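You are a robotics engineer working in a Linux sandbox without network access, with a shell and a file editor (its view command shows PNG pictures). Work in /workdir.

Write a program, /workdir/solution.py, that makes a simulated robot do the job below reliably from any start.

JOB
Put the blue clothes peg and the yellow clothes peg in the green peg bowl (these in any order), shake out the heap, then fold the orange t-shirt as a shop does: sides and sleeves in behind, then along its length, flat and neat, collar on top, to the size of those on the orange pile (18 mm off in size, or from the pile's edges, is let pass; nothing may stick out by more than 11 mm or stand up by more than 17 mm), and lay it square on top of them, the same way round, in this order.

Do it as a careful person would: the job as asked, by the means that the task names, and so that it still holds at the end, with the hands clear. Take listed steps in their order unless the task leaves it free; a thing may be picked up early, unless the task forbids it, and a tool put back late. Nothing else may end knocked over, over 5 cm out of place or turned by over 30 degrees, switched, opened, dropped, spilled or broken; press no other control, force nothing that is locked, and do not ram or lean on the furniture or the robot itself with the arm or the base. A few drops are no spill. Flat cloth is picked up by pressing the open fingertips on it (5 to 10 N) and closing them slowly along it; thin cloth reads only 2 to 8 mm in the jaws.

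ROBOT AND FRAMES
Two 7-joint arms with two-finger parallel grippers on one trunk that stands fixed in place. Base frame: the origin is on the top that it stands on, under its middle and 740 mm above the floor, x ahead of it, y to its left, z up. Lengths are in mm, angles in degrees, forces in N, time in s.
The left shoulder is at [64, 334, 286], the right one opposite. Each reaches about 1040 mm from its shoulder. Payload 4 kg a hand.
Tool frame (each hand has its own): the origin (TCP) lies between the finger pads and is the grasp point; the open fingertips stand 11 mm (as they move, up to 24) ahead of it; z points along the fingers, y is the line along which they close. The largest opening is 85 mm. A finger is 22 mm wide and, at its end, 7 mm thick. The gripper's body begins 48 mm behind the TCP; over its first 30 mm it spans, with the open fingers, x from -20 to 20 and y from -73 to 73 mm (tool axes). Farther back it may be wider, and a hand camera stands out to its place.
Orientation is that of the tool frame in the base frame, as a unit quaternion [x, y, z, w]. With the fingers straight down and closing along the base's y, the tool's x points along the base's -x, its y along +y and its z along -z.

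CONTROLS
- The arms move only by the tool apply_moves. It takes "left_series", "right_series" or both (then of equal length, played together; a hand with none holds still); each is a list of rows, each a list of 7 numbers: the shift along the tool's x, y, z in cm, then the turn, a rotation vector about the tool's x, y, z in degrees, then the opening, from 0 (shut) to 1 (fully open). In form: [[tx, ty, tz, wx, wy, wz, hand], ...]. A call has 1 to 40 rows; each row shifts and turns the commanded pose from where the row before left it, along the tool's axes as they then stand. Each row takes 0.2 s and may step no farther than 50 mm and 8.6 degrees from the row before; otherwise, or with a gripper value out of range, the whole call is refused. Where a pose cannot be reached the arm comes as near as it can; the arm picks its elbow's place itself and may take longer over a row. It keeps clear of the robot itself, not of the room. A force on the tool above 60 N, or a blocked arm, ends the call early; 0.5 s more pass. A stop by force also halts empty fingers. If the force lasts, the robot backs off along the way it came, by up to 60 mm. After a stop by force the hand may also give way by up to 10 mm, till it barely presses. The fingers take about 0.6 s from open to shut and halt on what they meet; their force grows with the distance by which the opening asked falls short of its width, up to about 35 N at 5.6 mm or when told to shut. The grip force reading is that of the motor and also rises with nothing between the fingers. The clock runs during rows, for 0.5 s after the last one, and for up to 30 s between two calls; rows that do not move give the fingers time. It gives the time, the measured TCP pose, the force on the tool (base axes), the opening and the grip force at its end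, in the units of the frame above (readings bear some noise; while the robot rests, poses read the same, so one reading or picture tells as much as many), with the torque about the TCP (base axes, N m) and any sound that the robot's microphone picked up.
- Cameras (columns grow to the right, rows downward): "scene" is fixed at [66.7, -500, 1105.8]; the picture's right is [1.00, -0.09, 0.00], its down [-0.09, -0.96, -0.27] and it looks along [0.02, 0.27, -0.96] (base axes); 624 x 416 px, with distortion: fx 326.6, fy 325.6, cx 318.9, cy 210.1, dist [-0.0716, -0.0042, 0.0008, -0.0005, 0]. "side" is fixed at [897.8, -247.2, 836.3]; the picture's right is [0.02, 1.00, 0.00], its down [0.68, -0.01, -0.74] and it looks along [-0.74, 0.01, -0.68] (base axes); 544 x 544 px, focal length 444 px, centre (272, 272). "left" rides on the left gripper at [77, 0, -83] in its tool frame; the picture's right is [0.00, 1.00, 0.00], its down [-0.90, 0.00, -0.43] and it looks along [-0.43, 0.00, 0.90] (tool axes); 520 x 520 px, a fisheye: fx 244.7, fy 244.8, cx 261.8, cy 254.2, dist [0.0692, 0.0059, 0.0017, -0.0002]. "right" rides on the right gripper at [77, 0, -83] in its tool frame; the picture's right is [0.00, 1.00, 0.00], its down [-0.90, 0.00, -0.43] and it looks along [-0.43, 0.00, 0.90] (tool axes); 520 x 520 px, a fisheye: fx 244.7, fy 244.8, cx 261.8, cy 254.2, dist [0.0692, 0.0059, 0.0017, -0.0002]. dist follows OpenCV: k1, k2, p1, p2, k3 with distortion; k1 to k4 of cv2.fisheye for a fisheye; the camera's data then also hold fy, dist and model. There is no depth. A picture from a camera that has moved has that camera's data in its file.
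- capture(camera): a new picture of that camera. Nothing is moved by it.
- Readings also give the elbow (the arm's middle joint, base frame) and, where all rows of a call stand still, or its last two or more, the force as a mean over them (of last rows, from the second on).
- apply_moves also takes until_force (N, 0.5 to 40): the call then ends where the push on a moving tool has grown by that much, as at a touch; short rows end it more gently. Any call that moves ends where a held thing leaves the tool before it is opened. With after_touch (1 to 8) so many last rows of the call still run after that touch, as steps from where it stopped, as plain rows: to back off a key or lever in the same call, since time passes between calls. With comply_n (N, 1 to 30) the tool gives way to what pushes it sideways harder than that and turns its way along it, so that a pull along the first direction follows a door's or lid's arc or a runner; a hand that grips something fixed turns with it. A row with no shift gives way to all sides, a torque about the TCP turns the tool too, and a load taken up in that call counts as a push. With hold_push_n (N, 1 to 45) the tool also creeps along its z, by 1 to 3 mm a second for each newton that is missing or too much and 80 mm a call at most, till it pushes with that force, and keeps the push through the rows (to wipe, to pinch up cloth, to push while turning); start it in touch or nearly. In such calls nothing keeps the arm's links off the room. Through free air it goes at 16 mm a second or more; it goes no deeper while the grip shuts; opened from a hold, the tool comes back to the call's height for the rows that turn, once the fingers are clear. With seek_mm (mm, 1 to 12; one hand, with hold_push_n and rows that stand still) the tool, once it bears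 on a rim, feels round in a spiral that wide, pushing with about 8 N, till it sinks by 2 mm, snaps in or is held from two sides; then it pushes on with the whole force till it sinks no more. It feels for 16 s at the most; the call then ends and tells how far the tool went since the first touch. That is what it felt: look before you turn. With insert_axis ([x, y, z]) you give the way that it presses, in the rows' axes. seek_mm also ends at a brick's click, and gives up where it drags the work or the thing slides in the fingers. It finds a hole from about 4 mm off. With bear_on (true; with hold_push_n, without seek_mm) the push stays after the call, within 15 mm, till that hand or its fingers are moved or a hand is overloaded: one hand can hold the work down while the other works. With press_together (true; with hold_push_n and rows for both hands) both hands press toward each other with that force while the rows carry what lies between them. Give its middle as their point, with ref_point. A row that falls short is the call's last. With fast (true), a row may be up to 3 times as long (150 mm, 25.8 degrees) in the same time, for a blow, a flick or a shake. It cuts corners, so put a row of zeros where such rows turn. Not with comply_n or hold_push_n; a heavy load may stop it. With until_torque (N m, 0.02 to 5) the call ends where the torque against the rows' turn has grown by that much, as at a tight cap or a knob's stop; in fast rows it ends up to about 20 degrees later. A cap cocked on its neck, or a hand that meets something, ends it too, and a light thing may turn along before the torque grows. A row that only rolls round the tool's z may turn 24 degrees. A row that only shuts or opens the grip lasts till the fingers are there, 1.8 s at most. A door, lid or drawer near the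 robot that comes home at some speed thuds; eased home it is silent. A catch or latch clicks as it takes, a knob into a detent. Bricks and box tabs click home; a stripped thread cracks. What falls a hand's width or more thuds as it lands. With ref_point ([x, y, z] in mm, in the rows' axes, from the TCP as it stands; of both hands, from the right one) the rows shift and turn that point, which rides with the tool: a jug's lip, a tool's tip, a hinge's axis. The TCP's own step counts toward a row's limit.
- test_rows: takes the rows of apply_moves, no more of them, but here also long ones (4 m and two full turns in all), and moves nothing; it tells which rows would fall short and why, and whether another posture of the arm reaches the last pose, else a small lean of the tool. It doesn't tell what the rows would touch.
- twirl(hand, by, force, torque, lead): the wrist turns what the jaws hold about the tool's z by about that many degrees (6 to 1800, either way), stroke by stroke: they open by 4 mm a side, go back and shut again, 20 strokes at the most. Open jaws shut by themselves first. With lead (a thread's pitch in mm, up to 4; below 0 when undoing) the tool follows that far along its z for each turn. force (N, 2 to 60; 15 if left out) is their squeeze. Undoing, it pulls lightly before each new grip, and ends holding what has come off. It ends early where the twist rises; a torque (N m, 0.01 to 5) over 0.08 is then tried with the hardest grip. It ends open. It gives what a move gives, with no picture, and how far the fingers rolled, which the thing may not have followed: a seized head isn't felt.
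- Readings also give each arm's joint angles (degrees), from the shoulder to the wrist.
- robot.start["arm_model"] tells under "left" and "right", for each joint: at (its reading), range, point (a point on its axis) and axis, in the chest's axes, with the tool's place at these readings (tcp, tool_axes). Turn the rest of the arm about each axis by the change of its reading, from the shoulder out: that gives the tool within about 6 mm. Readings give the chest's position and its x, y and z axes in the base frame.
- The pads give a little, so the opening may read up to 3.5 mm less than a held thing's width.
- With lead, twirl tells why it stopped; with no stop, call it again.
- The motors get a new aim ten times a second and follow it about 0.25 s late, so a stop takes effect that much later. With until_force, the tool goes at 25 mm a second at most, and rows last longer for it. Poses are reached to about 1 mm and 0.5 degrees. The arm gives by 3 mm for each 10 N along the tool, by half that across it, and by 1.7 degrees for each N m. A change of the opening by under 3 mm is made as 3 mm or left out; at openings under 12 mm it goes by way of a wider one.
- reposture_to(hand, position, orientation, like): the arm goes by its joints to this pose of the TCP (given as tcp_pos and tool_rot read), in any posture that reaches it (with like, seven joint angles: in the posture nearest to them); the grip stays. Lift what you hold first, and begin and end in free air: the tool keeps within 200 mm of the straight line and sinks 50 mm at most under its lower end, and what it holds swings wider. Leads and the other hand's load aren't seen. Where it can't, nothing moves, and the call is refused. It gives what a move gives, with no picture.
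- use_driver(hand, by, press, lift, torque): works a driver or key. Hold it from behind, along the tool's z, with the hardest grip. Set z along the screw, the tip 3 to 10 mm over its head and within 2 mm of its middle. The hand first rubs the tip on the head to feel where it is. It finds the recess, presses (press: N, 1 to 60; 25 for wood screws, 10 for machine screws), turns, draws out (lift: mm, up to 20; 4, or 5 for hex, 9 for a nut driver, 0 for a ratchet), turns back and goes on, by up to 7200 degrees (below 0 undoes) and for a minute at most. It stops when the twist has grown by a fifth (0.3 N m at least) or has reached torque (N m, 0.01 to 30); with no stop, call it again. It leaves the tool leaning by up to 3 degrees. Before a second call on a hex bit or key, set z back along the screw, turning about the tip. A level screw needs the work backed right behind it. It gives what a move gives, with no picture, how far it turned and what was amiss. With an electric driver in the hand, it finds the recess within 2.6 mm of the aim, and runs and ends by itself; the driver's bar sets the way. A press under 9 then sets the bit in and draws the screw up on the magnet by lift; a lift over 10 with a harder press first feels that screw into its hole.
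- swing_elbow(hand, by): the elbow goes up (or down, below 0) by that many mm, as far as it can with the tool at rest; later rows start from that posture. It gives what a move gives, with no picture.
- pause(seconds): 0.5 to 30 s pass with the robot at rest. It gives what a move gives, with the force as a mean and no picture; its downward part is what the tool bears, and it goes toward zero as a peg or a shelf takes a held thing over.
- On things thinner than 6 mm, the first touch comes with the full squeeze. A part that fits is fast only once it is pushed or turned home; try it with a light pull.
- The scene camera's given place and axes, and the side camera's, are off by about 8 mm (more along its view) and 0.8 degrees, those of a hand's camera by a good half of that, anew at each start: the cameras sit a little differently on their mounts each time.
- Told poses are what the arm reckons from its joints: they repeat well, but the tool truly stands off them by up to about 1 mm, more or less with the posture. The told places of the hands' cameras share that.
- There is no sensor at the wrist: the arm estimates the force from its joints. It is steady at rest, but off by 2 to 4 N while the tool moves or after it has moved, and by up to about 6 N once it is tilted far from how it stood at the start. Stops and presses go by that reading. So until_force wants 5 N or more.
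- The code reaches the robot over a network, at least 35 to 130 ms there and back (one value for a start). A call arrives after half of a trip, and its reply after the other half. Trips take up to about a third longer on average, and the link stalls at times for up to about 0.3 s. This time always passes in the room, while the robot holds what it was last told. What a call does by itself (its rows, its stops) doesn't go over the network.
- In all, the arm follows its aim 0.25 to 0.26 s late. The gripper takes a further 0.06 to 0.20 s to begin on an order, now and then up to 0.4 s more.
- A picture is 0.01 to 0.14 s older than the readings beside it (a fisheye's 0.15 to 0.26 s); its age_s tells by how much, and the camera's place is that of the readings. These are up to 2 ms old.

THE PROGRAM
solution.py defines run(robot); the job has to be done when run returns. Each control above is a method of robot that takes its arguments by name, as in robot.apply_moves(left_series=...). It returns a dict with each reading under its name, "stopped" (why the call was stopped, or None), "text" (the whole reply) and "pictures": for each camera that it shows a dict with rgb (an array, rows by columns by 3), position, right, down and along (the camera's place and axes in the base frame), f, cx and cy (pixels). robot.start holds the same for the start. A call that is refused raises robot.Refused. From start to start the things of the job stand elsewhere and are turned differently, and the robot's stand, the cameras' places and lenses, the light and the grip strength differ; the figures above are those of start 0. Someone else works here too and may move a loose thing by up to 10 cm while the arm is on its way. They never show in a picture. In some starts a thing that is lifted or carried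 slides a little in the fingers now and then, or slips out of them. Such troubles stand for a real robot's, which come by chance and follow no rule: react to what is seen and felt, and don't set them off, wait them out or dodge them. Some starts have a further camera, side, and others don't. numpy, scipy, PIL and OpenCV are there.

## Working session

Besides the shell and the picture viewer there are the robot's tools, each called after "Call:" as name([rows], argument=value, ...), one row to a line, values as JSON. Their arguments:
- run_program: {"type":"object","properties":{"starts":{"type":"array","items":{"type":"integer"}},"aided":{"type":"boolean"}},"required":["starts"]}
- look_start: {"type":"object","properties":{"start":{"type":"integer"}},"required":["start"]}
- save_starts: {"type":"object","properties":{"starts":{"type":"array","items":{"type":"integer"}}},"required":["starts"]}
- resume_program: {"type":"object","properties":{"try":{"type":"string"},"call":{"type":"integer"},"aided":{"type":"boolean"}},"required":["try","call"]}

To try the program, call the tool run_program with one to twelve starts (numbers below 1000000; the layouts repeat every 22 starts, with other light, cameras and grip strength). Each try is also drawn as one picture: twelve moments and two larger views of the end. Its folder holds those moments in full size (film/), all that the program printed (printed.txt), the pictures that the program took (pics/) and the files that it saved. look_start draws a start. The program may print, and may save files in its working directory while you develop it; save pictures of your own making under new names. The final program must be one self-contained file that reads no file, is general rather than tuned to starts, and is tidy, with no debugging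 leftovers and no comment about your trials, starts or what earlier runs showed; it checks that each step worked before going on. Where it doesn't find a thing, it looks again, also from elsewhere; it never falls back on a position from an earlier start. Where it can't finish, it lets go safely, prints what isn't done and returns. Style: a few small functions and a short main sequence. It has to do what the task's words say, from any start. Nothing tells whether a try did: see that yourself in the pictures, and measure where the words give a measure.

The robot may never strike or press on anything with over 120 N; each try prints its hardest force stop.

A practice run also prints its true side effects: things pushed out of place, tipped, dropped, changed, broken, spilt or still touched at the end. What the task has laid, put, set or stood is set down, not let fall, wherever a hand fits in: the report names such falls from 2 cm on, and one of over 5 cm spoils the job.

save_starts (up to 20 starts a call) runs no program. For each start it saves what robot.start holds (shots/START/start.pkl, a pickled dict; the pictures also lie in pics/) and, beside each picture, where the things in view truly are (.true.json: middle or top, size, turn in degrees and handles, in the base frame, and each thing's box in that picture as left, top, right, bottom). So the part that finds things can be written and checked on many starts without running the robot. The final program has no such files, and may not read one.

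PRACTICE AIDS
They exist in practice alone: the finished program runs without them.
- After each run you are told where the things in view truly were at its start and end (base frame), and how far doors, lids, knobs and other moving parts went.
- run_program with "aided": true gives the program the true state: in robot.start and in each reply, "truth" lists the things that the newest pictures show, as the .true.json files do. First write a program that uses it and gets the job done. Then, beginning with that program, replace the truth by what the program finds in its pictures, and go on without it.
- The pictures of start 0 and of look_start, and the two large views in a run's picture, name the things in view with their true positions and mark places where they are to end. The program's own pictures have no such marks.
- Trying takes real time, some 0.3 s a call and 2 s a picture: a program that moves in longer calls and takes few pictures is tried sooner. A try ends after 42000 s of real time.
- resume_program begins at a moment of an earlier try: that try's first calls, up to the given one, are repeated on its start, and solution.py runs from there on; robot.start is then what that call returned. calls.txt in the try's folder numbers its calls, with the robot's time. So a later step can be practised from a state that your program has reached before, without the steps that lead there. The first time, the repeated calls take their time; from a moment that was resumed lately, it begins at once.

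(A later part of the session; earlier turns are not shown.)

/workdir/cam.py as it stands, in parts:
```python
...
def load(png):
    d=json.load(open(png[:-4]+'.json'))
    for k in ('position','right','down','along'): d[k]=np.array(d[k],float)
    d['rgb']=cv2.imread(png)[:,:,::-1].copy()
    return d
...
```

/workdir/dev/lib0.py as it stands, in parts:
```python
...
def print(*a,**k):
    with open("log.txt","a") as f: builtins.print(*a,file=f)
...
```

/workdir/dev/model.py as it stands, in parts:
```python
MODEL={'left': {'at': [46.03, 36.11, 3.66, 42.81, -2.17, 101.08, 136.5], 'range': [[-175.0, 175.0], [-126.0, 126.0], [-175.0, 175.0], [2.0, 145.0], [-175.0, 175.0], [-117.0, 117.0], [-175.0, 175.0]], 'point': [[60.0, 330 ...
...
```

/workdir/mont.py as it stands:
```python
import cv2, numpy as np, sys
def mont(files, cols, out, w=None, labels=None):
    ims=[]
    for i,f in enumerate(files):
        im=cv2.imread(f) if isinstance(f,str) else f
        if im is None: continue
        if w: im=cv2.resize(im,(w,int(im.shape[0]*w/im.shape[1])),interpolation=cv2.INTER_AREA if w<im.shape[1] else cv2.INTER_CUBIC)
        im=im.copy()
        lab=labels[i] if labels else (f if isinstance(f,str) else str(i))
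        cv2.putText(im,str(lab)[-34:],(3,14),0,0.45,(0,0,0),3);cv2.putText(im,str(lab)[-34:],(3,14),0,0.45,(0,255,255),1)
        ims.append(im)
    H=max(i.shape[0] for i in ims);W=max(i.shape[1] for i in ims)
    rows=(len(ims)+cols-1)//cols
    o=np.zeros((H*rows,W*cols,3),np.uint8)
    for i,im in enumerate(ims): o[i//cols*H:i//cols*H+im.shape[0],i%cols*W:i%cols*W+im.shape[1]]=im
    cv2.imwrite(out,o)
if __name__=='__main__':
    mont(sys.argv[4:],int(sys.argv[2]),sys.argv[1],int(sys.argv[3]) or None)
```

View /workdir/pics/t.png

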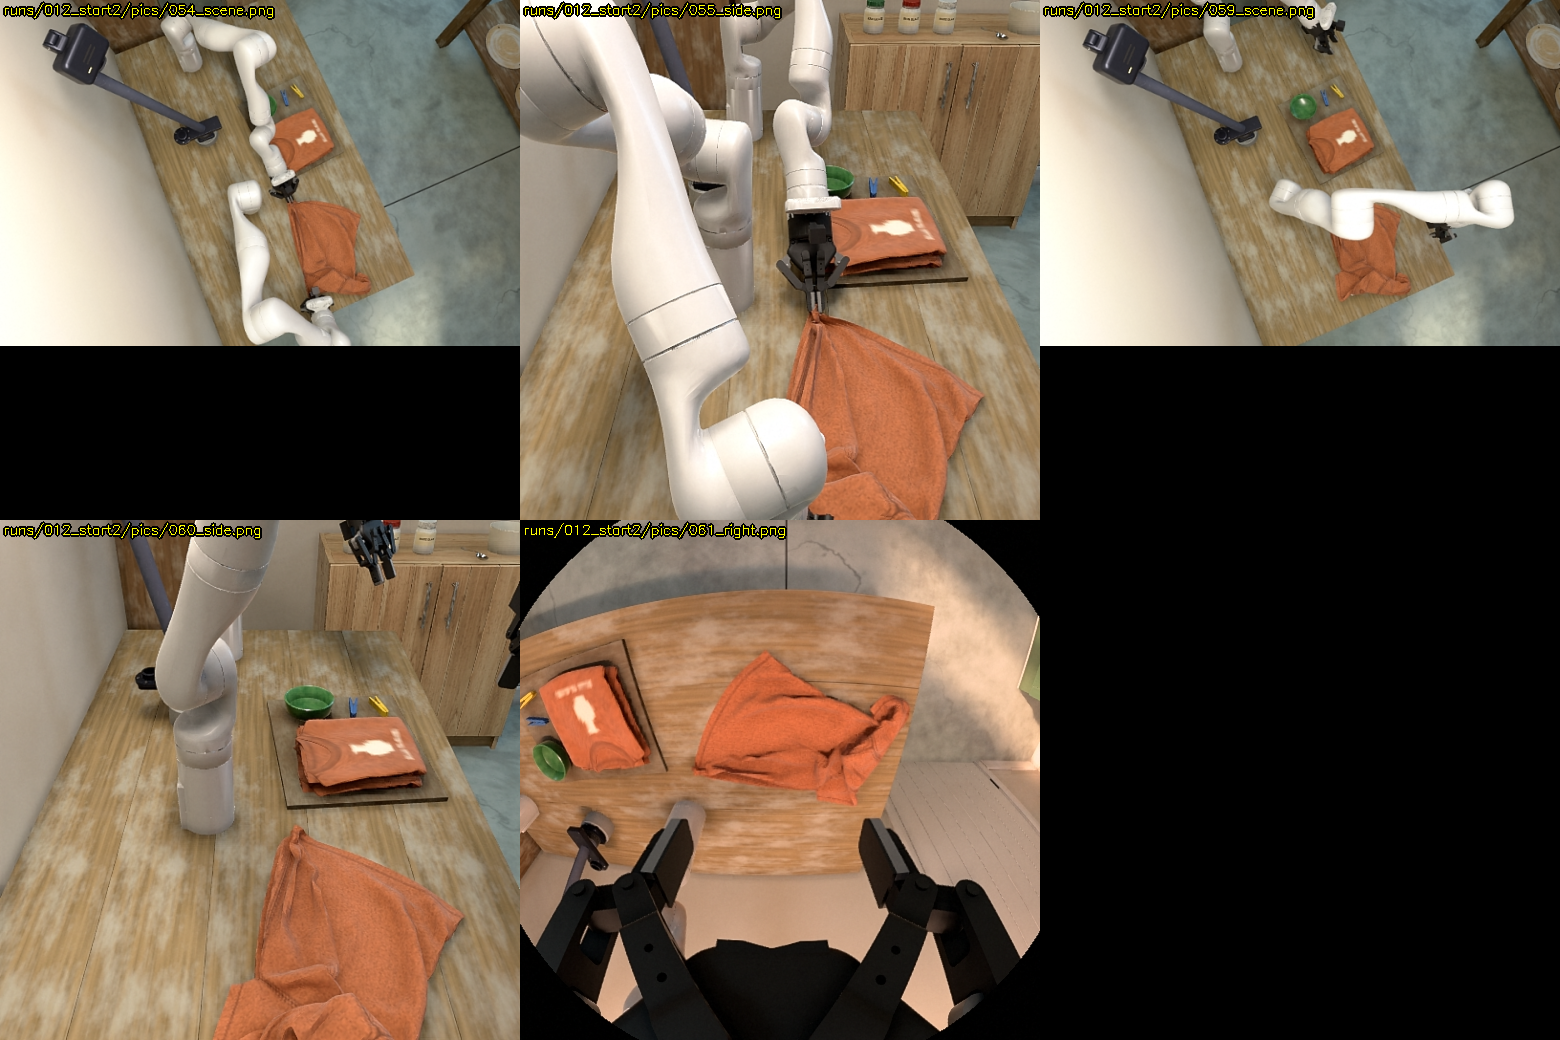

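```bash
cd /workdir; mkdir -p src; cat > src/a_motion.py <<'E'
from collections import namedtuple

import cv2
import numpy as np
from scipy import ndimage, optimize
from scipy.spatial.transform import Rotation

HANDS = ("left", "right")
OTHER = {"left": "right", "right": "left"}
SIDE = {"left": 1, "right": -1}
UP = np.array([0.0, 0.0, 1.0])
JAWS = 85.0


class Setback(Exception):
    """A step did not work out."""


# ---------------------------------------------------------------- geometry

def vec(*parts):
    return np.array(parts, float)


def unit(v):
    return np.asarray(v, float) / np.linalg.norm(v)


def at(point, z):
    return vec(point[0], point[1], z)


def heading(v):
    return np.degrees(np.arctan2(v[1], v[0]))


def toward(angle):
    return vec(np.cos(np.radians(angle)), np.sin(np.radians(angle)), 0)


def turn(axis, angle):
    return Rotation.from_rotvec(unit(axis) * np.radians(angle)).as_matrix()


def aim(azimuth, elevation, roll=0.0):
    """Tool axes with the fingers pointing this way; without roll the camera is on top."""
    level = np.column_stack([UP, vec(0, -1, 0), vec(1, 0, 0)])
    return turn(UP, azimuth) @ turn(vec(0, -1, 0), elevation) @ level @ turn(UP, roll)


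def tip_reach(opening):
    """How far the fingertips stand ahead of the TCP."""
    return np.interp(opening, [0, 25, 38, 51, 68, 85], [24.4, 24.1, 23.1, 21.2, 17.4, 11.4])


# ---------------------------------------------------------------- arms

Step = namedtuple("Step", "pos rot opening rows", defaults=(None, None, None, 1))


def filled(way, start):
    """The way with all that its steps leave out taken from the step before."""
    steps = [start]
    for step in way:
        steps.append(Step(*[old if new is None else new for old, new in zip(steps[-1], step)]))
    return steps[1:]


def sampled(way, parts=8):
    """Positions and axes at even parts of each leg of a way."""
    share = np.arange(1, parts + 1)[:, None] / parts
    pos, rot = [way[0].pos[None]], [way[0].rot[None]]
    for a, b in zip(way, way[1:]):
        pos.append(a.pos + share * (b.pos - a.pos))
        rot.append(a.rot @ Rotation.from_rotvec(share * Rotation.from_matrix(a.rot.T @ b.rot).as_rotvec()).as_matrix())
    return np.concatenate(pos), np.concatenate(rot)


class Chain:
    """Kinematics of one arm, for many postures at once."""

    HAND_BALLS = np.array([[0, 0, -240], [0, 0, -170], [0, 0, -110], [0, 40, -65], [0, -40, -65],
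                           [77, 0, -88], [55, 25, -165], [55, -25, -165]], float)
    RADII = np.array([48, 48, 48, 48, 44, 42, 42, 42, 42, 44, 42, 24, 24, 24, 24, 24], float)

    def __init__(self, model, chest):
        self.rest = np.radians(model["at"])
        self.low, self.high = np.radians(model["range"]).T
        self.points = np.array(model["point"]) + chest
        self.axes = np.array([unit(a) for a in model["axis"]])
        self.tcp = np.array(model["tcp"]) + chest
        self.tool = Rotation.from_matrix(np.array(model["tool_axes"]).T).as_matrix()
        self.cross = np.array([np.cross(np.eye(3), a) for a in self.axes])
        self.foot = at(self.points[0], 0)

    def place(self, q):
        """TCP, tool axes, joint points and joint axes."""
        change = (q - self.rest)[..., None, None]
        turns = np.eye(3) + np.sin(change) * self.cross + (1 - np.cos(change)) * (self.cross @ self.cross)
        rot, shift = np.eye(3)[None], np.zeros((len(q), 3))
        points, axes = np.empty((2, len(q), 7, 3))
        for i in range(7):
            points[:, i], axes[:, i] = rot @ self.points[i] + shift, rot @ self.axes[i]
            rot = rot @ turns[:, i]
            shift = points[:, i] - rot @ self.points[i]
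        return rot @ self.tcp + shift, rot @ self.tool, points, axes

    def solve(self, q, pos, rot, rounds):
        """Least joint motion to a pose, as the arm itself does it, and what is left over in mm."""
        for _ in range(rounds):
            tcp, tool, points, axes = self.place(q)
            miss = np.hstack([(pos - tcp) / 300, Rotation.from_matrix(rot @ tool.swapaxes(1, 2)).as_rotvec()])
            jac = np.concatenate([np.cross(axes, tcp[:, None] - points) / 300, axes], 2)
            step = (jac @ np.linalg.solve(jac.swapaxes(1, 2) @ jac + 5e-4 * np.eye(6), miss[..., None]))[..., 0]
            step /= np.maximum(1, 2 * np.abs(step).max(1, keepdims=True))
            q = np.clip(q + step, self.low, self.high)
        return q, 300 * np.linalg.norm(miss, axis=1)

    def balls(self, q):
        """Middles of the balls that cover the arm."""
        tcp, tool, points, _ = self.place(q)
        share = np.arange(1, 5)[:, None] / 4
        links = [points[:, a, None] + share * (points[:, b, None] - points[:, a, None]) for a, b in ((1, 3), (3, 5))]
        return np.concatenate(links + [tcp[:, None] + self.HAND_BALLS @ tool.swapaxes(1, 2)], 1)

    def postures(self, pos, rot):
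        """Postures with the elbow up that reach a pose."""
        bearing = np.radians(heading(pos - 310 * rot[:, 2] - self.foot)) * self.axes[0, 2]
        seeds = [[bearing + swing, 0.6, swing * 1.2, 1.6, twist, bend, roll]
                 for swing in (-0.7, -0.35, 0, 0.35, 0.7) for twist, bend in ((0, 0.9), (0, -0.9)) for roll in (-2, 0, 2)]
        q, miss = self.solve(np.array(seeds), pos, rot, 16)
        return q[miss < 1]
E
cat > src/b_rig.py <<'E'


class Rig:
    """Both arms: readings, planning of postures and moves."""

    def __init__(self, robot):
        self.robot, self.state = robot, robot.start
        chest = vec(*robot.start["chest position"])
        self.chain = {h: Chain(robot.start["arm_model"][h], chest) for h in HANDS}
        self.asked = {h: self.opening(h) for h in HANDS}
        self.posts = {"mast": (vec(0, 0), 25, 2000), "mast foot": (vec(30, 0), 45, 110)}
        self.walls = []

    def pos(self, hand):
        return vec(*self.state[hand + "_tcp_pos"])

    def rot(self, hand):
        return Rotation.from_quat(self.state[hand + "_tool_rot"]).as_matrix()

    def opening(self, hand):
        return self.state[hand + "_opening"]

    def force(self, hand):
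        return vec(*self.state[hand + "_contact_force"])

    def joints(self, hand):
        return np.radians([self.state[hand + "_joint angles"]])

    def here(self, hand):
        return Step(self.pos(hand), self.rot(hand), self.asked[hand])

    def look(self, camera):
        self.state = self.robot.capture(camera=camera)
        return self.state["pictures"][camera]

    def wait(self, seconds):
        self.state = self.robot.pause(seconds=seconds)

    def move(self, ways, pace=48.0, **options):
        """Plays the hands' ways together, leg by leg, at `pace` mm a row at most."""
        count = max(len(way) for way in ways.values())
        ways = {h: filled([Step()] + way + [Step()] * (count - len(way)), self.here(h)) for h, way in ways.items()}
        series = {h: [] for h in ways}
        for i in range(count):
            legs = {h: (w[i], w[i + 1], Rotation.from_matrix(w[i].rot.T @ w[i + 1].rot).as_rotvec()) for h, w in ways.items()}
            rows = int(np.ceil(max(max(np.linalg.norm(b.pos - a.pos) / pace, b.rows,
                                       np.degrees(np.linalg.norm(spin)) / max(8.4, pace / 5.9)) for a, b, spin in legs.values())))
            for h, (a, b, spin) in legs.items():
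                for k in range(rows):
                    axes = a.rot @ Rotation.from_rotvec(spin * k / rows).as_matrix()
                    opening = np.clip((a.opening + (b.opening - a.opening) * (k + 1) / rows) / JAWS, 0, 1)
                    series[h].append(np.r_[(b.pos - a.pos) @ axes / rows / 10, np.degrees(spin) / rows, opening].tolist())
        for first in range(0, len(series[h]), 40):
            part = {h: rows[first:first + 40] for h, rows in series.items()}
            fast = {"fast": True} if pace > 50 else {}
            self.state = self.robot.apply_moves(**{h + "_series": rows for h, rows in part.items()}, **options, **fast)
            self.asked.update({h: rows[-1][6] * JAWS for h, rows in part.items()})
            if self.state["stopped"]:
                return False
        return all(np.linalg.norm(self.pos(h) - way[-1].pos) < 15 for h, way in ways.items())

    def room(self, hand, q, others):
        """How well postures keep off joint limits and obstacles: below 0 they do not, 1 is ample."""
        chain = self.chain[hand]
        balls = chain.balls(q)
        gaps = [balls[..., 2] + 12]
        for centre, radius, height in [*self.posts.values(), (self.chain[OTHER[hand]].foot[:2], 55, 335)]:
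            gaps.append(np.hypot(np.maximum(np.linalg.norm(balls[..., :2] - centre, axis=2) - radius, 0),
                                 np.maximum(balls[..., 2] - height, 0)))
        own = np.hypot(np.linalg.norm(balls[..., :2] - chain.foot[:2], axis=2), np.maximum(balls[..., 2] - 286, 0)) - 52
        gaps.append(np.where(np.arange(len(Chain.RADII)) > 5, own, 999))
        gaps += [(balls - point) @ normal for point, normal in self.walls]
        if others is not None:
            gaps.append((np.linalg.norm(balls[:, :, None] - others, axis=3) - Chain.RADII).min(2))
        clear = (np.min(gaps, 0) - Chain.RADII).min(1)
        slack = np.degrees(np.minimum(q - chain.low, chain.high - q)) / vec(25, 15, 25, 8, 25, 12, 20)
        return np.minimum((clear - 10) / 40, slack.min(1) - 0.1), balls

    def trace(self, hand, q, ways, others=None):
        """Follows one way for each posture: the least room on it, the last postures and the balls all along."""
        cache = {id(way): way for way in ways}
        cache = {key: sampled(way) for key, way in cache.items()}
        pos, rot = (np.stack([cache[id(way)][k] for way in ways], 1) for k in (0, 1))
        least, track = np.ones(len(q)), []
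        for k in range(len(pos)):
            q, miss = self.chain[hand].solve(q, pos[k], rot[k], 3)
            room, balls = self.room(hand, q, None if others is None else others[min(k, len(others) - 1)])
            least = np.minimum(least, np.where(miss > 6, -miss / 20, room))
            track.append(balls)
        return least, q, np.stack(track, 1)

    def standing(self, hand):
        return self.chain[hand].balls(self.joints(hand))

    def plan(self, hand, ways, others=None):
        """The best of several ways (earlier ones are preferred) and the posture to begin it in."""
        starts = [self.chain[hand].postures(way[0].pos, way[0].rot) for way in ways]
        which = np.concatenate([np.full(len(q), i) for i, q in enumerate(starts)]).astype(int)
        if not len(which):
            return Plan(-99, ways[0], None, None)
        starts = np.concatenate(starts)
        room, ends, track = self.trace(hand, starts, [ways[i] for i in which], others)
        awkward = (np.abs(starts[:, 2]) + np.abs(ends[:, 2])) / 8 + np.abs(starts - self.joints(hand)).max(1) / 12
        best = np.argmax(room + 2 * np.minimum(room, 0.25) - awkward - 0.4 * which / len(ways))
        return Plan(room[best], ways[which[best]], starts[best], track[best])

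    def enter(self, hand, plan):
        """Brings the hand to the first pose of a plan: straight if that leaves it room, else by its joints."""
        first = plan.way[0]
        if plan.posture is None:
            raise Setback("a pose is out of reach")
        room, q, _ = self.trace(hand, self.joints(hand), [[self.here(hand), first]], self.standing(OTHER[hand]))
        rest = self.trace(hand, q, [plan.way])[0]
        if min(room[0], rest[0]) > min(plan.room, 0.6) - 0.1 and np.abs(q - plan.posture)[0, :3].max() < 0.6:
            self.move({hand: [first]})
        else:
            self.state = self.robot.reposture_to(hand=hand, position=first.pos.tolist(), like=np.degrees(plan.posture).tolist(),
                                                 orientation=Rotation.from_matrix(first.rot).as_quat().tolist())

    def ready(self, choices):
        """Picks for each hand one of its ways, to be played together, and goes to their beginnings."""
        plans = {}
        for hand, ways in choices.items():
            other = OTHER[hand]
            others = plans[other].track if other in plans else None if other in choices else self.standing(other)
            plans[hand] = self.plan(hand, [filled(way, self.here(hand)) for way in ways], others)
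        for hand, plan in plans.items():
            self.enter(hand, plan)
        return {hand: plan.way for hand, plan in plans.items()}


Plan = namedtuple("Plan", "room way posture track")
E
python3 - <<'E'
import pickle
d=pickle.load(open('shots/0/start.pkl','rb'))
open('dev/spy.py','w').write('\n\nMODEL='+repr(d['arm_model'])+'''
import time, json, traceback
def log(*a):
    with open("log.txt","a") as f: print(*a,file=f)
def I(v): return np.round(np.asarray(v,float)).astype(int).tolist()
class Spy:
    def __init__(s,robot):
        s.r=robot; s.start=dict(robot.start); s.start.setdefault('arm_model',MODEL); s.Refused=robot.Refused; s.t0=time.time(); s.n=0; s.things={}; s.note(s.start)
    def note(s,r):
        for t in r.get('truth') or []:
            if t['name']=='folded orange t-shirt' and t['centre'][2]<30: continue
            s.things[t['name']]=t
            if t['name']=='orange t-shirt': log('      T',I(t['own_corners']),'neck',I(t['neck']),'open',t['lies_open'],'top',t['top_z'])
    def __getattr__(s,name):
        def call(**kw):
            s.n+=1
            try: r=getattr(s.r,name)(**kw)
            except s.Refused as e: log(s.n,name,'REFUSED',e); raise
            if name=='test_rows': return r
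            hs=[h for h in HANDS if h+'_series' in kw or kw.get('hand')==h]
            log(f"{s.n} [{r['clock']:.0f}|{time.time()-s.t0:.0f}] {name[:5]} {kw.get('camera','')}",(r['stopped'] or '')[:90],*[f"{h[0].upper()}{I(r[h+'_tcp_pos'])} o{r[h+'_opening']} F{I(r[h+'_contact_force'])} q{I(r[h+'_joint angles'])}".replace(', ',',') for h in hs])
            s.note(r)
            if name=='capture':
                with open('caps.jsonl','a') as f: print(json.dumps({'n':s.n,'camera':kw['camera'],**{k:v for k,v in r.items() if k not in('pictures','text')}},default=lambda o:np.asarray(o).tolist()),file=f)
            return r
        return call
_plan=Rig.plan
def plan_logged(self,hand,ways,*a,**k):
    t=time.process_time(); p=_plan(self,hand,ways,*a,**k)
    log('   plan',hand,'room %.2f'%p.room,'way',[i for i,w in enumerate(ways) if w is p.way],'of',len(ways),'cpu %.2f'%(time.process_time()-t)); return p
Rig.plan=plan_logged
def begin(robot):
    spy=Spy(robot); rig=Rig(spy)
    for h in HANDS:
        if rig.opening(h)<16: rig.asked[h]=0.
    return rig,spy
''')
E
cat > off.py <<'E'
import pickle,glob,time
for f in sorted(glob.glob('/workdir/src/*.py')): exec(open(f).read())
class Fake:
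    Refused=KeyError
    def __init__(s,n=0): s.start=pickle.load(open(f'/workdir/shots/{n}/start.pkl','rb'))
def I(v): return np.round(np.asarray(v,float)).astype(int).tolist()
E
python3 - <<'E'
exec(open('off.py').read())
rig=Rig(Fake())
print(aim(0,-90).round(2),aim(90,0).round(2))
def t(h,way,others=None):
    t0=time.time(); p=rig.plan(h,[filled(way,rig.here(h))],others); print(h,round(p.room,2),None if p.posture is None else I(np.degrees(p.posture)),round(time.time()-t0,2)); return p
for el in (-20,-40,-60):
  for az in (-90,-60,-30,0):
    print(el,az,end=' '); t('left',[Step(vec(180,100,490),aim(az,el)),Step(vec(180,-380,40),aim(-90,-55))])
for az in (30,60,90,120): print(az,end=' ');t('right',[Step(vec(500,100,490),aim(az,-40)),Step(vec(500,-380,40),aim(az,-55))])
E
```

```text
[[ 1.  0.  0.]
 [ 0. -1.  0.]
 [ 0.  0. -1.]] [[ 0.  1.  0.]
 [ 0. -0.  1.]
 [ 1.  0.  0.]]
-20 -90 left -0.2 [18, -29, 22, 128, 120, -86, -79] 0.01
-20 -60 left -99 None 0.0
-20 -30 left -0.2 [98, -24, -28, 125, -121, -87, 77] 0.01
-20 0 left -1.3 [118, -1, -8, 111, -124, -114, 55] 0.01
-40 -90 left -0.2 [9, -28, 5, 112, -47, 90, 83] 0.01
-40 -60 left -0.2 [63, -41, -2, 115, 4, 56, -6] 0.01
-40 -30 left -0.2 [87, -27, -18, 110, -140, -81, 105] 0.01
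-40 0 left -1.3 [104, -8, -11, 100, -135, -107, 72] 0.01
-60 -90 left -0.2 [24, -23, -3, 97, -28, 90, 59] 0.01
-60 -60 left -0.2 [66, -27, 0, 99, 3, 78, -5] 0.01
-60 -30 left -0.2 [101, -21, 3, 96, 29, 92, -64] 0.01
-60 0 left -0.7 [96, -10, -2, 90, -150, -103, 89] 0.01
30 right 1.0 [39, 11, -18, 81, 32, 45, -39] 0.01
60 right 1.0 [26, 11, -11, 81, -24, 43, 35] 0.01
90 right 1.0 [22, 23, -3, 64, 135, -74, -109] 0.01
120 right 0.84 [15, 51, -46, 19, -15, 106, 71] 0.01
```

```bash
cd /workdir; cat > dev/util.py <<'E'

def truth(spy): 
    t=spy.things['orange t-shirt']; return np.array(t['own_corners']),vec(*t['neck'])
def upright(close,lean=None,tilt=0):
    """fingers down, closing along heading `close`; the wrist leans toward heading `lean`"""
    R=aim(close+90,-90)
    return R if not tilt else turn(toward(lean+90),tilt)@R
def xpinch(rig,targets,opening=50,push=7):
    ch={}
    for h,(p,Rs) in targets.items():
        ch[h]=[[Step(at(p,90)-R[:,2]*tip_reach(opening),R,opening),Step(at(p,3+11*abs(R[2,0]))-R[:,2]*tip_reach(opening))] for R in Rs]
    w=rig.ready(ch); rig.move({h:v[1:] for h,v in w.items()})
    rig.move({h:[Step(rows=3),Step(opening=0,rows=8),Step(rows=2)] for h in w},hold_push_n=push)
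def view(rig,hand,p,z=380):
    a=heading(vec(*p[:2],0)-rig.chain[hand].foot)
    rig.ready({hand:[[Step(at(p,z)+toward(a)*80,aim(a,-80),85)]]})
    return rig.look(hand)
E
cat > dev/e8.py <<'E'
def run(robot):
    rig,spy=begin(robot)
    rig.look('right')
    c=vec(333,-109,0); R=aim(-90,-90)
    w=rig.ready({'right':[[Step(vec(345,-335,150),R,85),Step(vec(345,-335,15)),Step(vec(335,-100,15)),Step(vec(335,95,15)),Step(vec(335,70,15)),Step(vec(335,50,150))]],'left':[[Step(vec(450,450,350),aim(0,-70))]]})
    rig.move({'right':w['right'][1:]},pace=25)
    rig.move({'right':[Step(vec(430,-540,200))]})
    oc,_=truth(spy)
    xpinch(rig,{'right':(oc[1]+vec(-28,-3,0),[upright(55),upright(235)]),'left':(vec(220,-405,0),[upright(0,90,25),upright(180,90,25)])})
    rig.look('right');rig.look('left')
    rig.move({'left':[Step(vec(260,-330,250),aim(-80,-45)),Step(vec(330,-120,540),aim(-60,-30))],'right':[Step(vec(430,-520,250)),Step(vec(490,-340,540),aim(0,-45))]})
    rig.look('right');rig.look('left');rig.look('side');rig.look('scene')
E
cat > mx.sh <<'E'
#!/bin/bash
cd /workdir; cat src/*.py dev/spy.py dev/util.py dev/$1.py > solution.py; python3 -m py_compile solution.py; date
E
chmod +x mx.sh; ./mx.sh e8
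cat > show.sh <<'E'
#!/bin/bash
cd /workdir; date; R=$(ls -d runs/$1* | head -1)
cat $R/log.txt | cut -c1-260 | uniq | tail -${5:-60}
tail -1 $R/calls.txt
python3 mont.py pics/t.png ${2:-4} ${3:-480} $(ls $R/pics/*.png | grep -v /000_ | tail -${4:-12})
E
```

```text
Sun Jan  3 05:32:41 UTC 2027
```

Call:
resume_program(try="012_start2", call=45, aided=true)

```text
start 2: the program crashed; ended at 83 s after 1 calls; force stops 0; side effects: none; picture: runs/013_start2/film.png
truly, at the start (base frame, mm): blue clothes peg middle [363.0, 19.0, 20.0], turned 83.0 degrees; green peg bowl middle [260.0, 8.0, 32.0], turned -84.0 degrees; yellow clothes peg middle [423.0, 24.0, 20.0], turned 107.0 degrees; orange t-shirt middle [141.0, -650.0, 35.0], its own corners (two of the hem, then the upper outer ends) [[221.0, -653.0, 2.0], [145.0, -674.0, 2.0], [122.0, -551.0, 1.0], [203.0, -721.0, 3.0]], the middle of its top edge [47.0, -601.0, 2.0], 18% lying open; folded orange t-shirt middle [344.0, -175.0, 43.0], turned 96.0 degrees; folded orange t-shirt middle [340.0, -182.0, 22.0], turned 93.0 degrees; shirt board middle [333.0, -109.0, 6.0], turned 95.0 degrees
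truly, at the end (base frame, mm): blue clothes peg middle [363.0, 19.0, 20.0], turned 83.0 degrees; green peg bowl middle [260.0, 8.0, 32.0], turned -84.0 degrees; yellow clothes peg middle [423.0, 24.0, 20.0], turned 107.0 degrees; orange t-shirt middle [248.0, -659.0, 10.0], its own corners (two of the hem, then the upper outer ends) [[220.0, -382.0, 17.0], [432.0, -541.0, 2.0], [356.0, -831.0, 14.0], [106.0, -760.0, 19.0]], the middle of its top edge [290.0, -762.0, 29.0], 54% lying open; shirt board middle [333.0, -109.0, 6.0], turned 95.0 degrees; folded orange t-shirt middle [344.0, -175.0, 43.0], turned 96.0 degrees; folded orange t-shirt middle [340.0, -182.0, 22.0], turned 93.0 degrees
Traceback (most recent call last):
  File "solution.py", line 322, in run
    rig.look('right')
    ~~~~~~~~^^^^^^^^^
  File "solution.py", line 165, in look
    self.state = self.robot.capture(camera=camera)
                 ~~~~~~~~~~~~~~~~~~^^^^^^^^^^^^^^^
  File "solution.py", line 287, in call
    log(f"{s.n} [{r['clock']:.0f}|{time.time()-s.t0:.0f}] {name[:5]} {kw.get('camera','')}",(r['stopped'] or '')[:90],*[f"{h[0].upper()}{I(r[h+'_tcp_pos'])} o{r[h+'_opening']} F{I(r[h+'_contact_force'])} q{I(r[h+'_joint angles'])}".replace(', ',',') for h in hs])
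                  ~^^^^^^^^^
KeyError: 'clock'
```

```bash
cd /workdir; ./show.sh 013 3 520 6
```

```text
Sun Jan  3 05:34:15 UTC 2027
      T [[220, -382, 17], [432, -541, 2], [356, -831, 14], [106, -760, 19]] neck [290, -762, 29] open 0.54 top 52.0
46 82.9 s capture
```

View /workdir/pics/t.png

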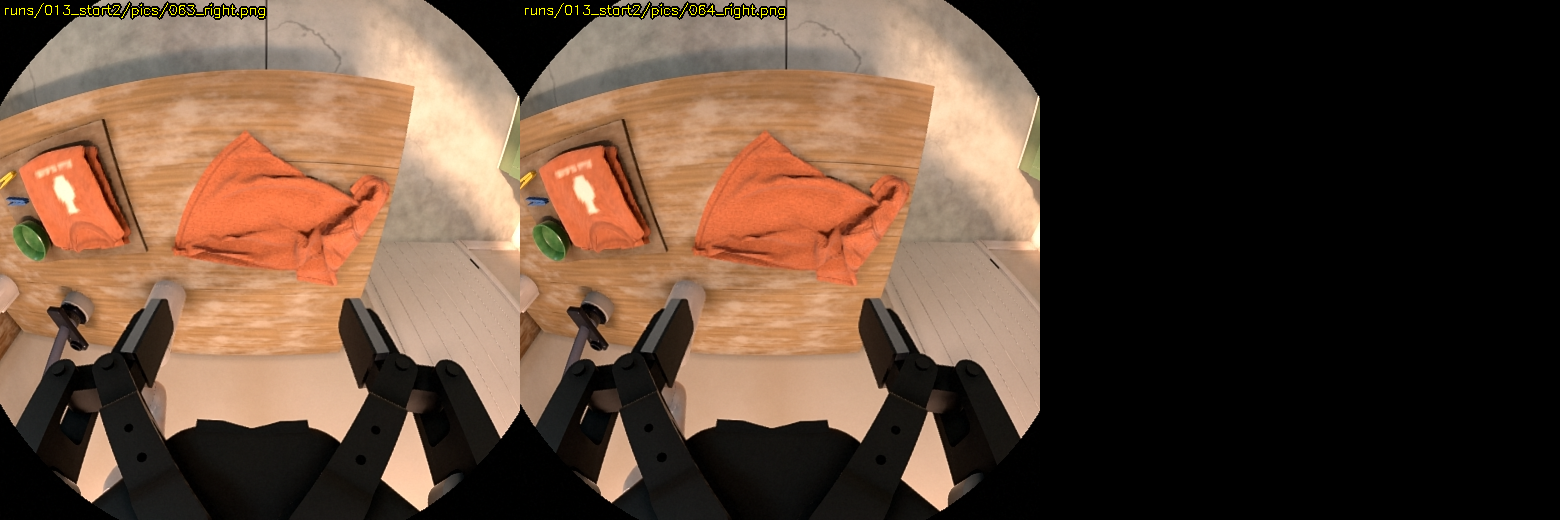

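```bash
cd /workdir; python3 - <<'E'
import re
s=open('src/b_rig.py').read()
s=s.replace('''        self.state = self.robot.capture(camera=camera)
        return self.state["pictures"][camera]''','''        return self.robot.capture(camera=camera)["pictures"][camera]''')
open('src/b_rig.py','w').write(s)
s=open('dev/spy.py').read()
s=s.replace("            if name=='test_rows': return r\n","            if name=='test_rows': return r\n            r={**{k:v for k,v in s.last.items() if k not in('truth','arm_model')},**r}; s.last=r\n").replace("s.n=0;","s.n=0; s.last=s.start;")
open('dev/spy.py','w').write(s)
E
./mx.sh e8
```

```text
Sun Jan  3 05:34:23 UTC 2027
```

Call:
resume_program(try="012_start2", call=45, aided=true)

```text
start 2: the program ran to its end; ended at 127 s after 16 calls; force stops 0; side effects: pile board was pushed out of place; class tee is still touched; picture: runs/014_start2/film.png
truly, at the start (base frame, mm): blue clothes peg middle [363.0, 19.0, 20.0], turned 83.0 degrees; green peg bowl middle [260.0, 8.0, 32.0], turned -84.0 degrees; yellow clothes peg middle [423.0, 24.0, 20.0], turned 107.0 degrees; orange t-shirt middle [141.0, -650.0, 35.0], its own corners (two of the hem, then the upper outer ends) [[221.0, -653.0, 2.0], [145.0, -674.0, 2.0], [122.0, -551.0, 1.0], [203.0, -721.0, 3.0]], the middle of its top edge [47.0, -601.0, 2.0], 18% lying open; folded orange t-shirt middle [344.0, -175.0, 43.0], turned 96.0 degrees; folded orange t-shirt middle [340.0, -182.0, 22.0], turned 93.0 degrees; shirt board middle [333.0, -109.0, 6.0], turned 95.0 degrees
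truly, at the end (base frame, mm): blue clothes peg middle [381.0, 414.0, 20.0], turned 78.0 degrees; green peg bowl middle [278.0, 410.0, 32.0], turned -89.0 degrees; yellow clothes peg middle [441.0, 413.0, 20.0], turned 102.0 degrees; orange t-shirt middle [445.0, -243.0, 308.0], its own corners (two of the hem, then the upper outer ends) [[343.0, -143.0, 554.0], [522.0, -334.0, 531.0], [559.0, -356.0, 178.0], [318.0, -100.0, 150.0]], the middle of its top edge [476.0, -282.0, 105.0], 15% lying open
```

```bash
cd /workdir; ./show.sh 014 3 520 6
```

```text
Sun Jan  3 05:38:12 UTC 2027
      T [[220, -382, 17], [432, -541, 2], [356, -831, 14], [106, -760, 19]] neck [290, -762, 29] open 0.54 top 52.0
1 [83|0] captu right 
      T [[220, -382, 17], [432, -541, 2], [356, -831, 14], [106, -760, 19]] neck [290, -762, 29] open 0.54 top 52.0
   plan right room 0.92 way [0] of 1 cpu 0.04
   plan left room 1.00 way [0] of 1 cpu 0.01
2 [86|2] apply   R[346,-335,150] o85.2 F[1,-1,1] q[-5,11,-5,128,2,40,-91]
      T [[220, -382, 17], [432, -541, 2], [356, -831, 14], [106, -760, 19]] neck [290, -762, 29] open 0.54 top 52.0
3 [89|4] apply   L[450,451,350] o42.5 F[0,0,-1] q[-2,0,21,103,-9,60,27]
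      T [[220, -382, 17], [432, -541, 2], [356, -831, 14], [106, -760, 19]] neck [290, -762, 29] open 0.54 top 52.0
4 [96|9] apply   R[335,51,150] o85.2 F[0,-2,0] q[62,31,12,96,-8,54,-137]
      T [[220, -382, 17], [432, -541, 2], [356, -831, 14], [106, -760, 19]] neck [290, -762, 29] open 0.54 top 52.0
5 [100|12] apply   R[430,-540,201] o85.2 F[0,-1,0] q[-10,23,28,100,-13,60,-48]
      T [[220, -382, 17], [432, -541, 2], [356, -831, 14], [106, -760, 19]] neck [290, -762, 29] open 0.54 top 52.0
   plan right room 1.00 way [1] of 2 cpu 0.02
   plan left room 0.93 way [0] of 2 cpu 0.02
6 [103|13] apply   R[404,-546,111] o49.9 F[1,-2,2] q[-24,28,12,111,-9,42,6]
      T [[220, -382, 17], [432, -541, 2], [356, -831, 14], [106, -760, 19]] neck [290, -762, 29] open 0.54 top 52.0
7 [108|16] apply   L[222,-395,109] o48.4 F[0,0,-1] q[73,54,-3,64,-7,38,-160]
      T [[220, -382, 17], [432, -541, 2], [356, -831, 14], [106, -760, 19]] neck [290, -762, 29] open 0.54 top 52.0
8 [110|23] apply   L[220,-396,26] o48.4 F[0,1,0] q[73,60,-3,67,-8,30,-158] R[404,-544,24] o49.9 F[-1,-1,3] q[-26,39,9,115,-12,27,8]
      T [[218, -379, 13], [432, -541, 2], [356, -831, 14], [106, -760, 19]] neck [290, -762, 29] open 0.54 top 52.0
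9 [119|104] apply   L[218,-402,28] o3.1 F[-1,1,7] q[74,60,-3,66,-9,29,-158] R[404,-545,27] o6.8 F[0,-1,7] q[-26,38,9,115,-12,27,8]
      T [[218, -383, 12], [422, -552, 1], [358, -831, 15], [108, -758, 20]] neck [293, -760, 29] open 0.48 top 52.0
10 [119|105] captu right 
      T [[218, -383, 12], [422, -552, 1], [358, -831, 15], [108, -758, 20]] neck [293, -760, 29] open 0.48 top 52.0
11 [119|106] captu left 
      T [[218, -383, 12], [422, -552, 1], [358, -831, 15], [108, -758, 20]] neck [293, -760, 29] open 0.48 top 52.0
12 [126|171] apply   L[331,-126,536] o3.1 F[5,-6,-3] q[-51,12,-121,97,29,32,-21] R[490,-335,538] o3.7 F[-3,6,-1] q[-2,-13,0,92,-2,57,2]
      T [[342, -143, 555], [522, -334, 530], [553, -346, 176], [323, -94, 150]] neck [467, -287, 104] open 0.14 top 556.0
13 [126|173] captu right 
      T [[342, -143, 555], [522, -334, 530], [555, -344, 177], [321, -93, 152]] neck [472, -282, 105] open 0.14 top 556.0
14 [126|174] captu left 
      T [[342, -143, 555], [522, -334, 530], [558, -346, 177], [320, -94, 151]] neck [474, -280, 105] open 0.14 top 556.0
15 [126|175] captu side 
      T [[343, -143, 554], [522, -334, 530], [560, -349, 177], [319, -97, 150]] neck [476, -280, 105] open 0.14 top 557.0
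16 [126|175] captu scene 
      T [[343, -143, 554], [522, -334, 531], [560, -353, 178], [319, -99, 150]] neck [476, -281, 105] open 0.15 top 557.0
61 126.6 s capture
```

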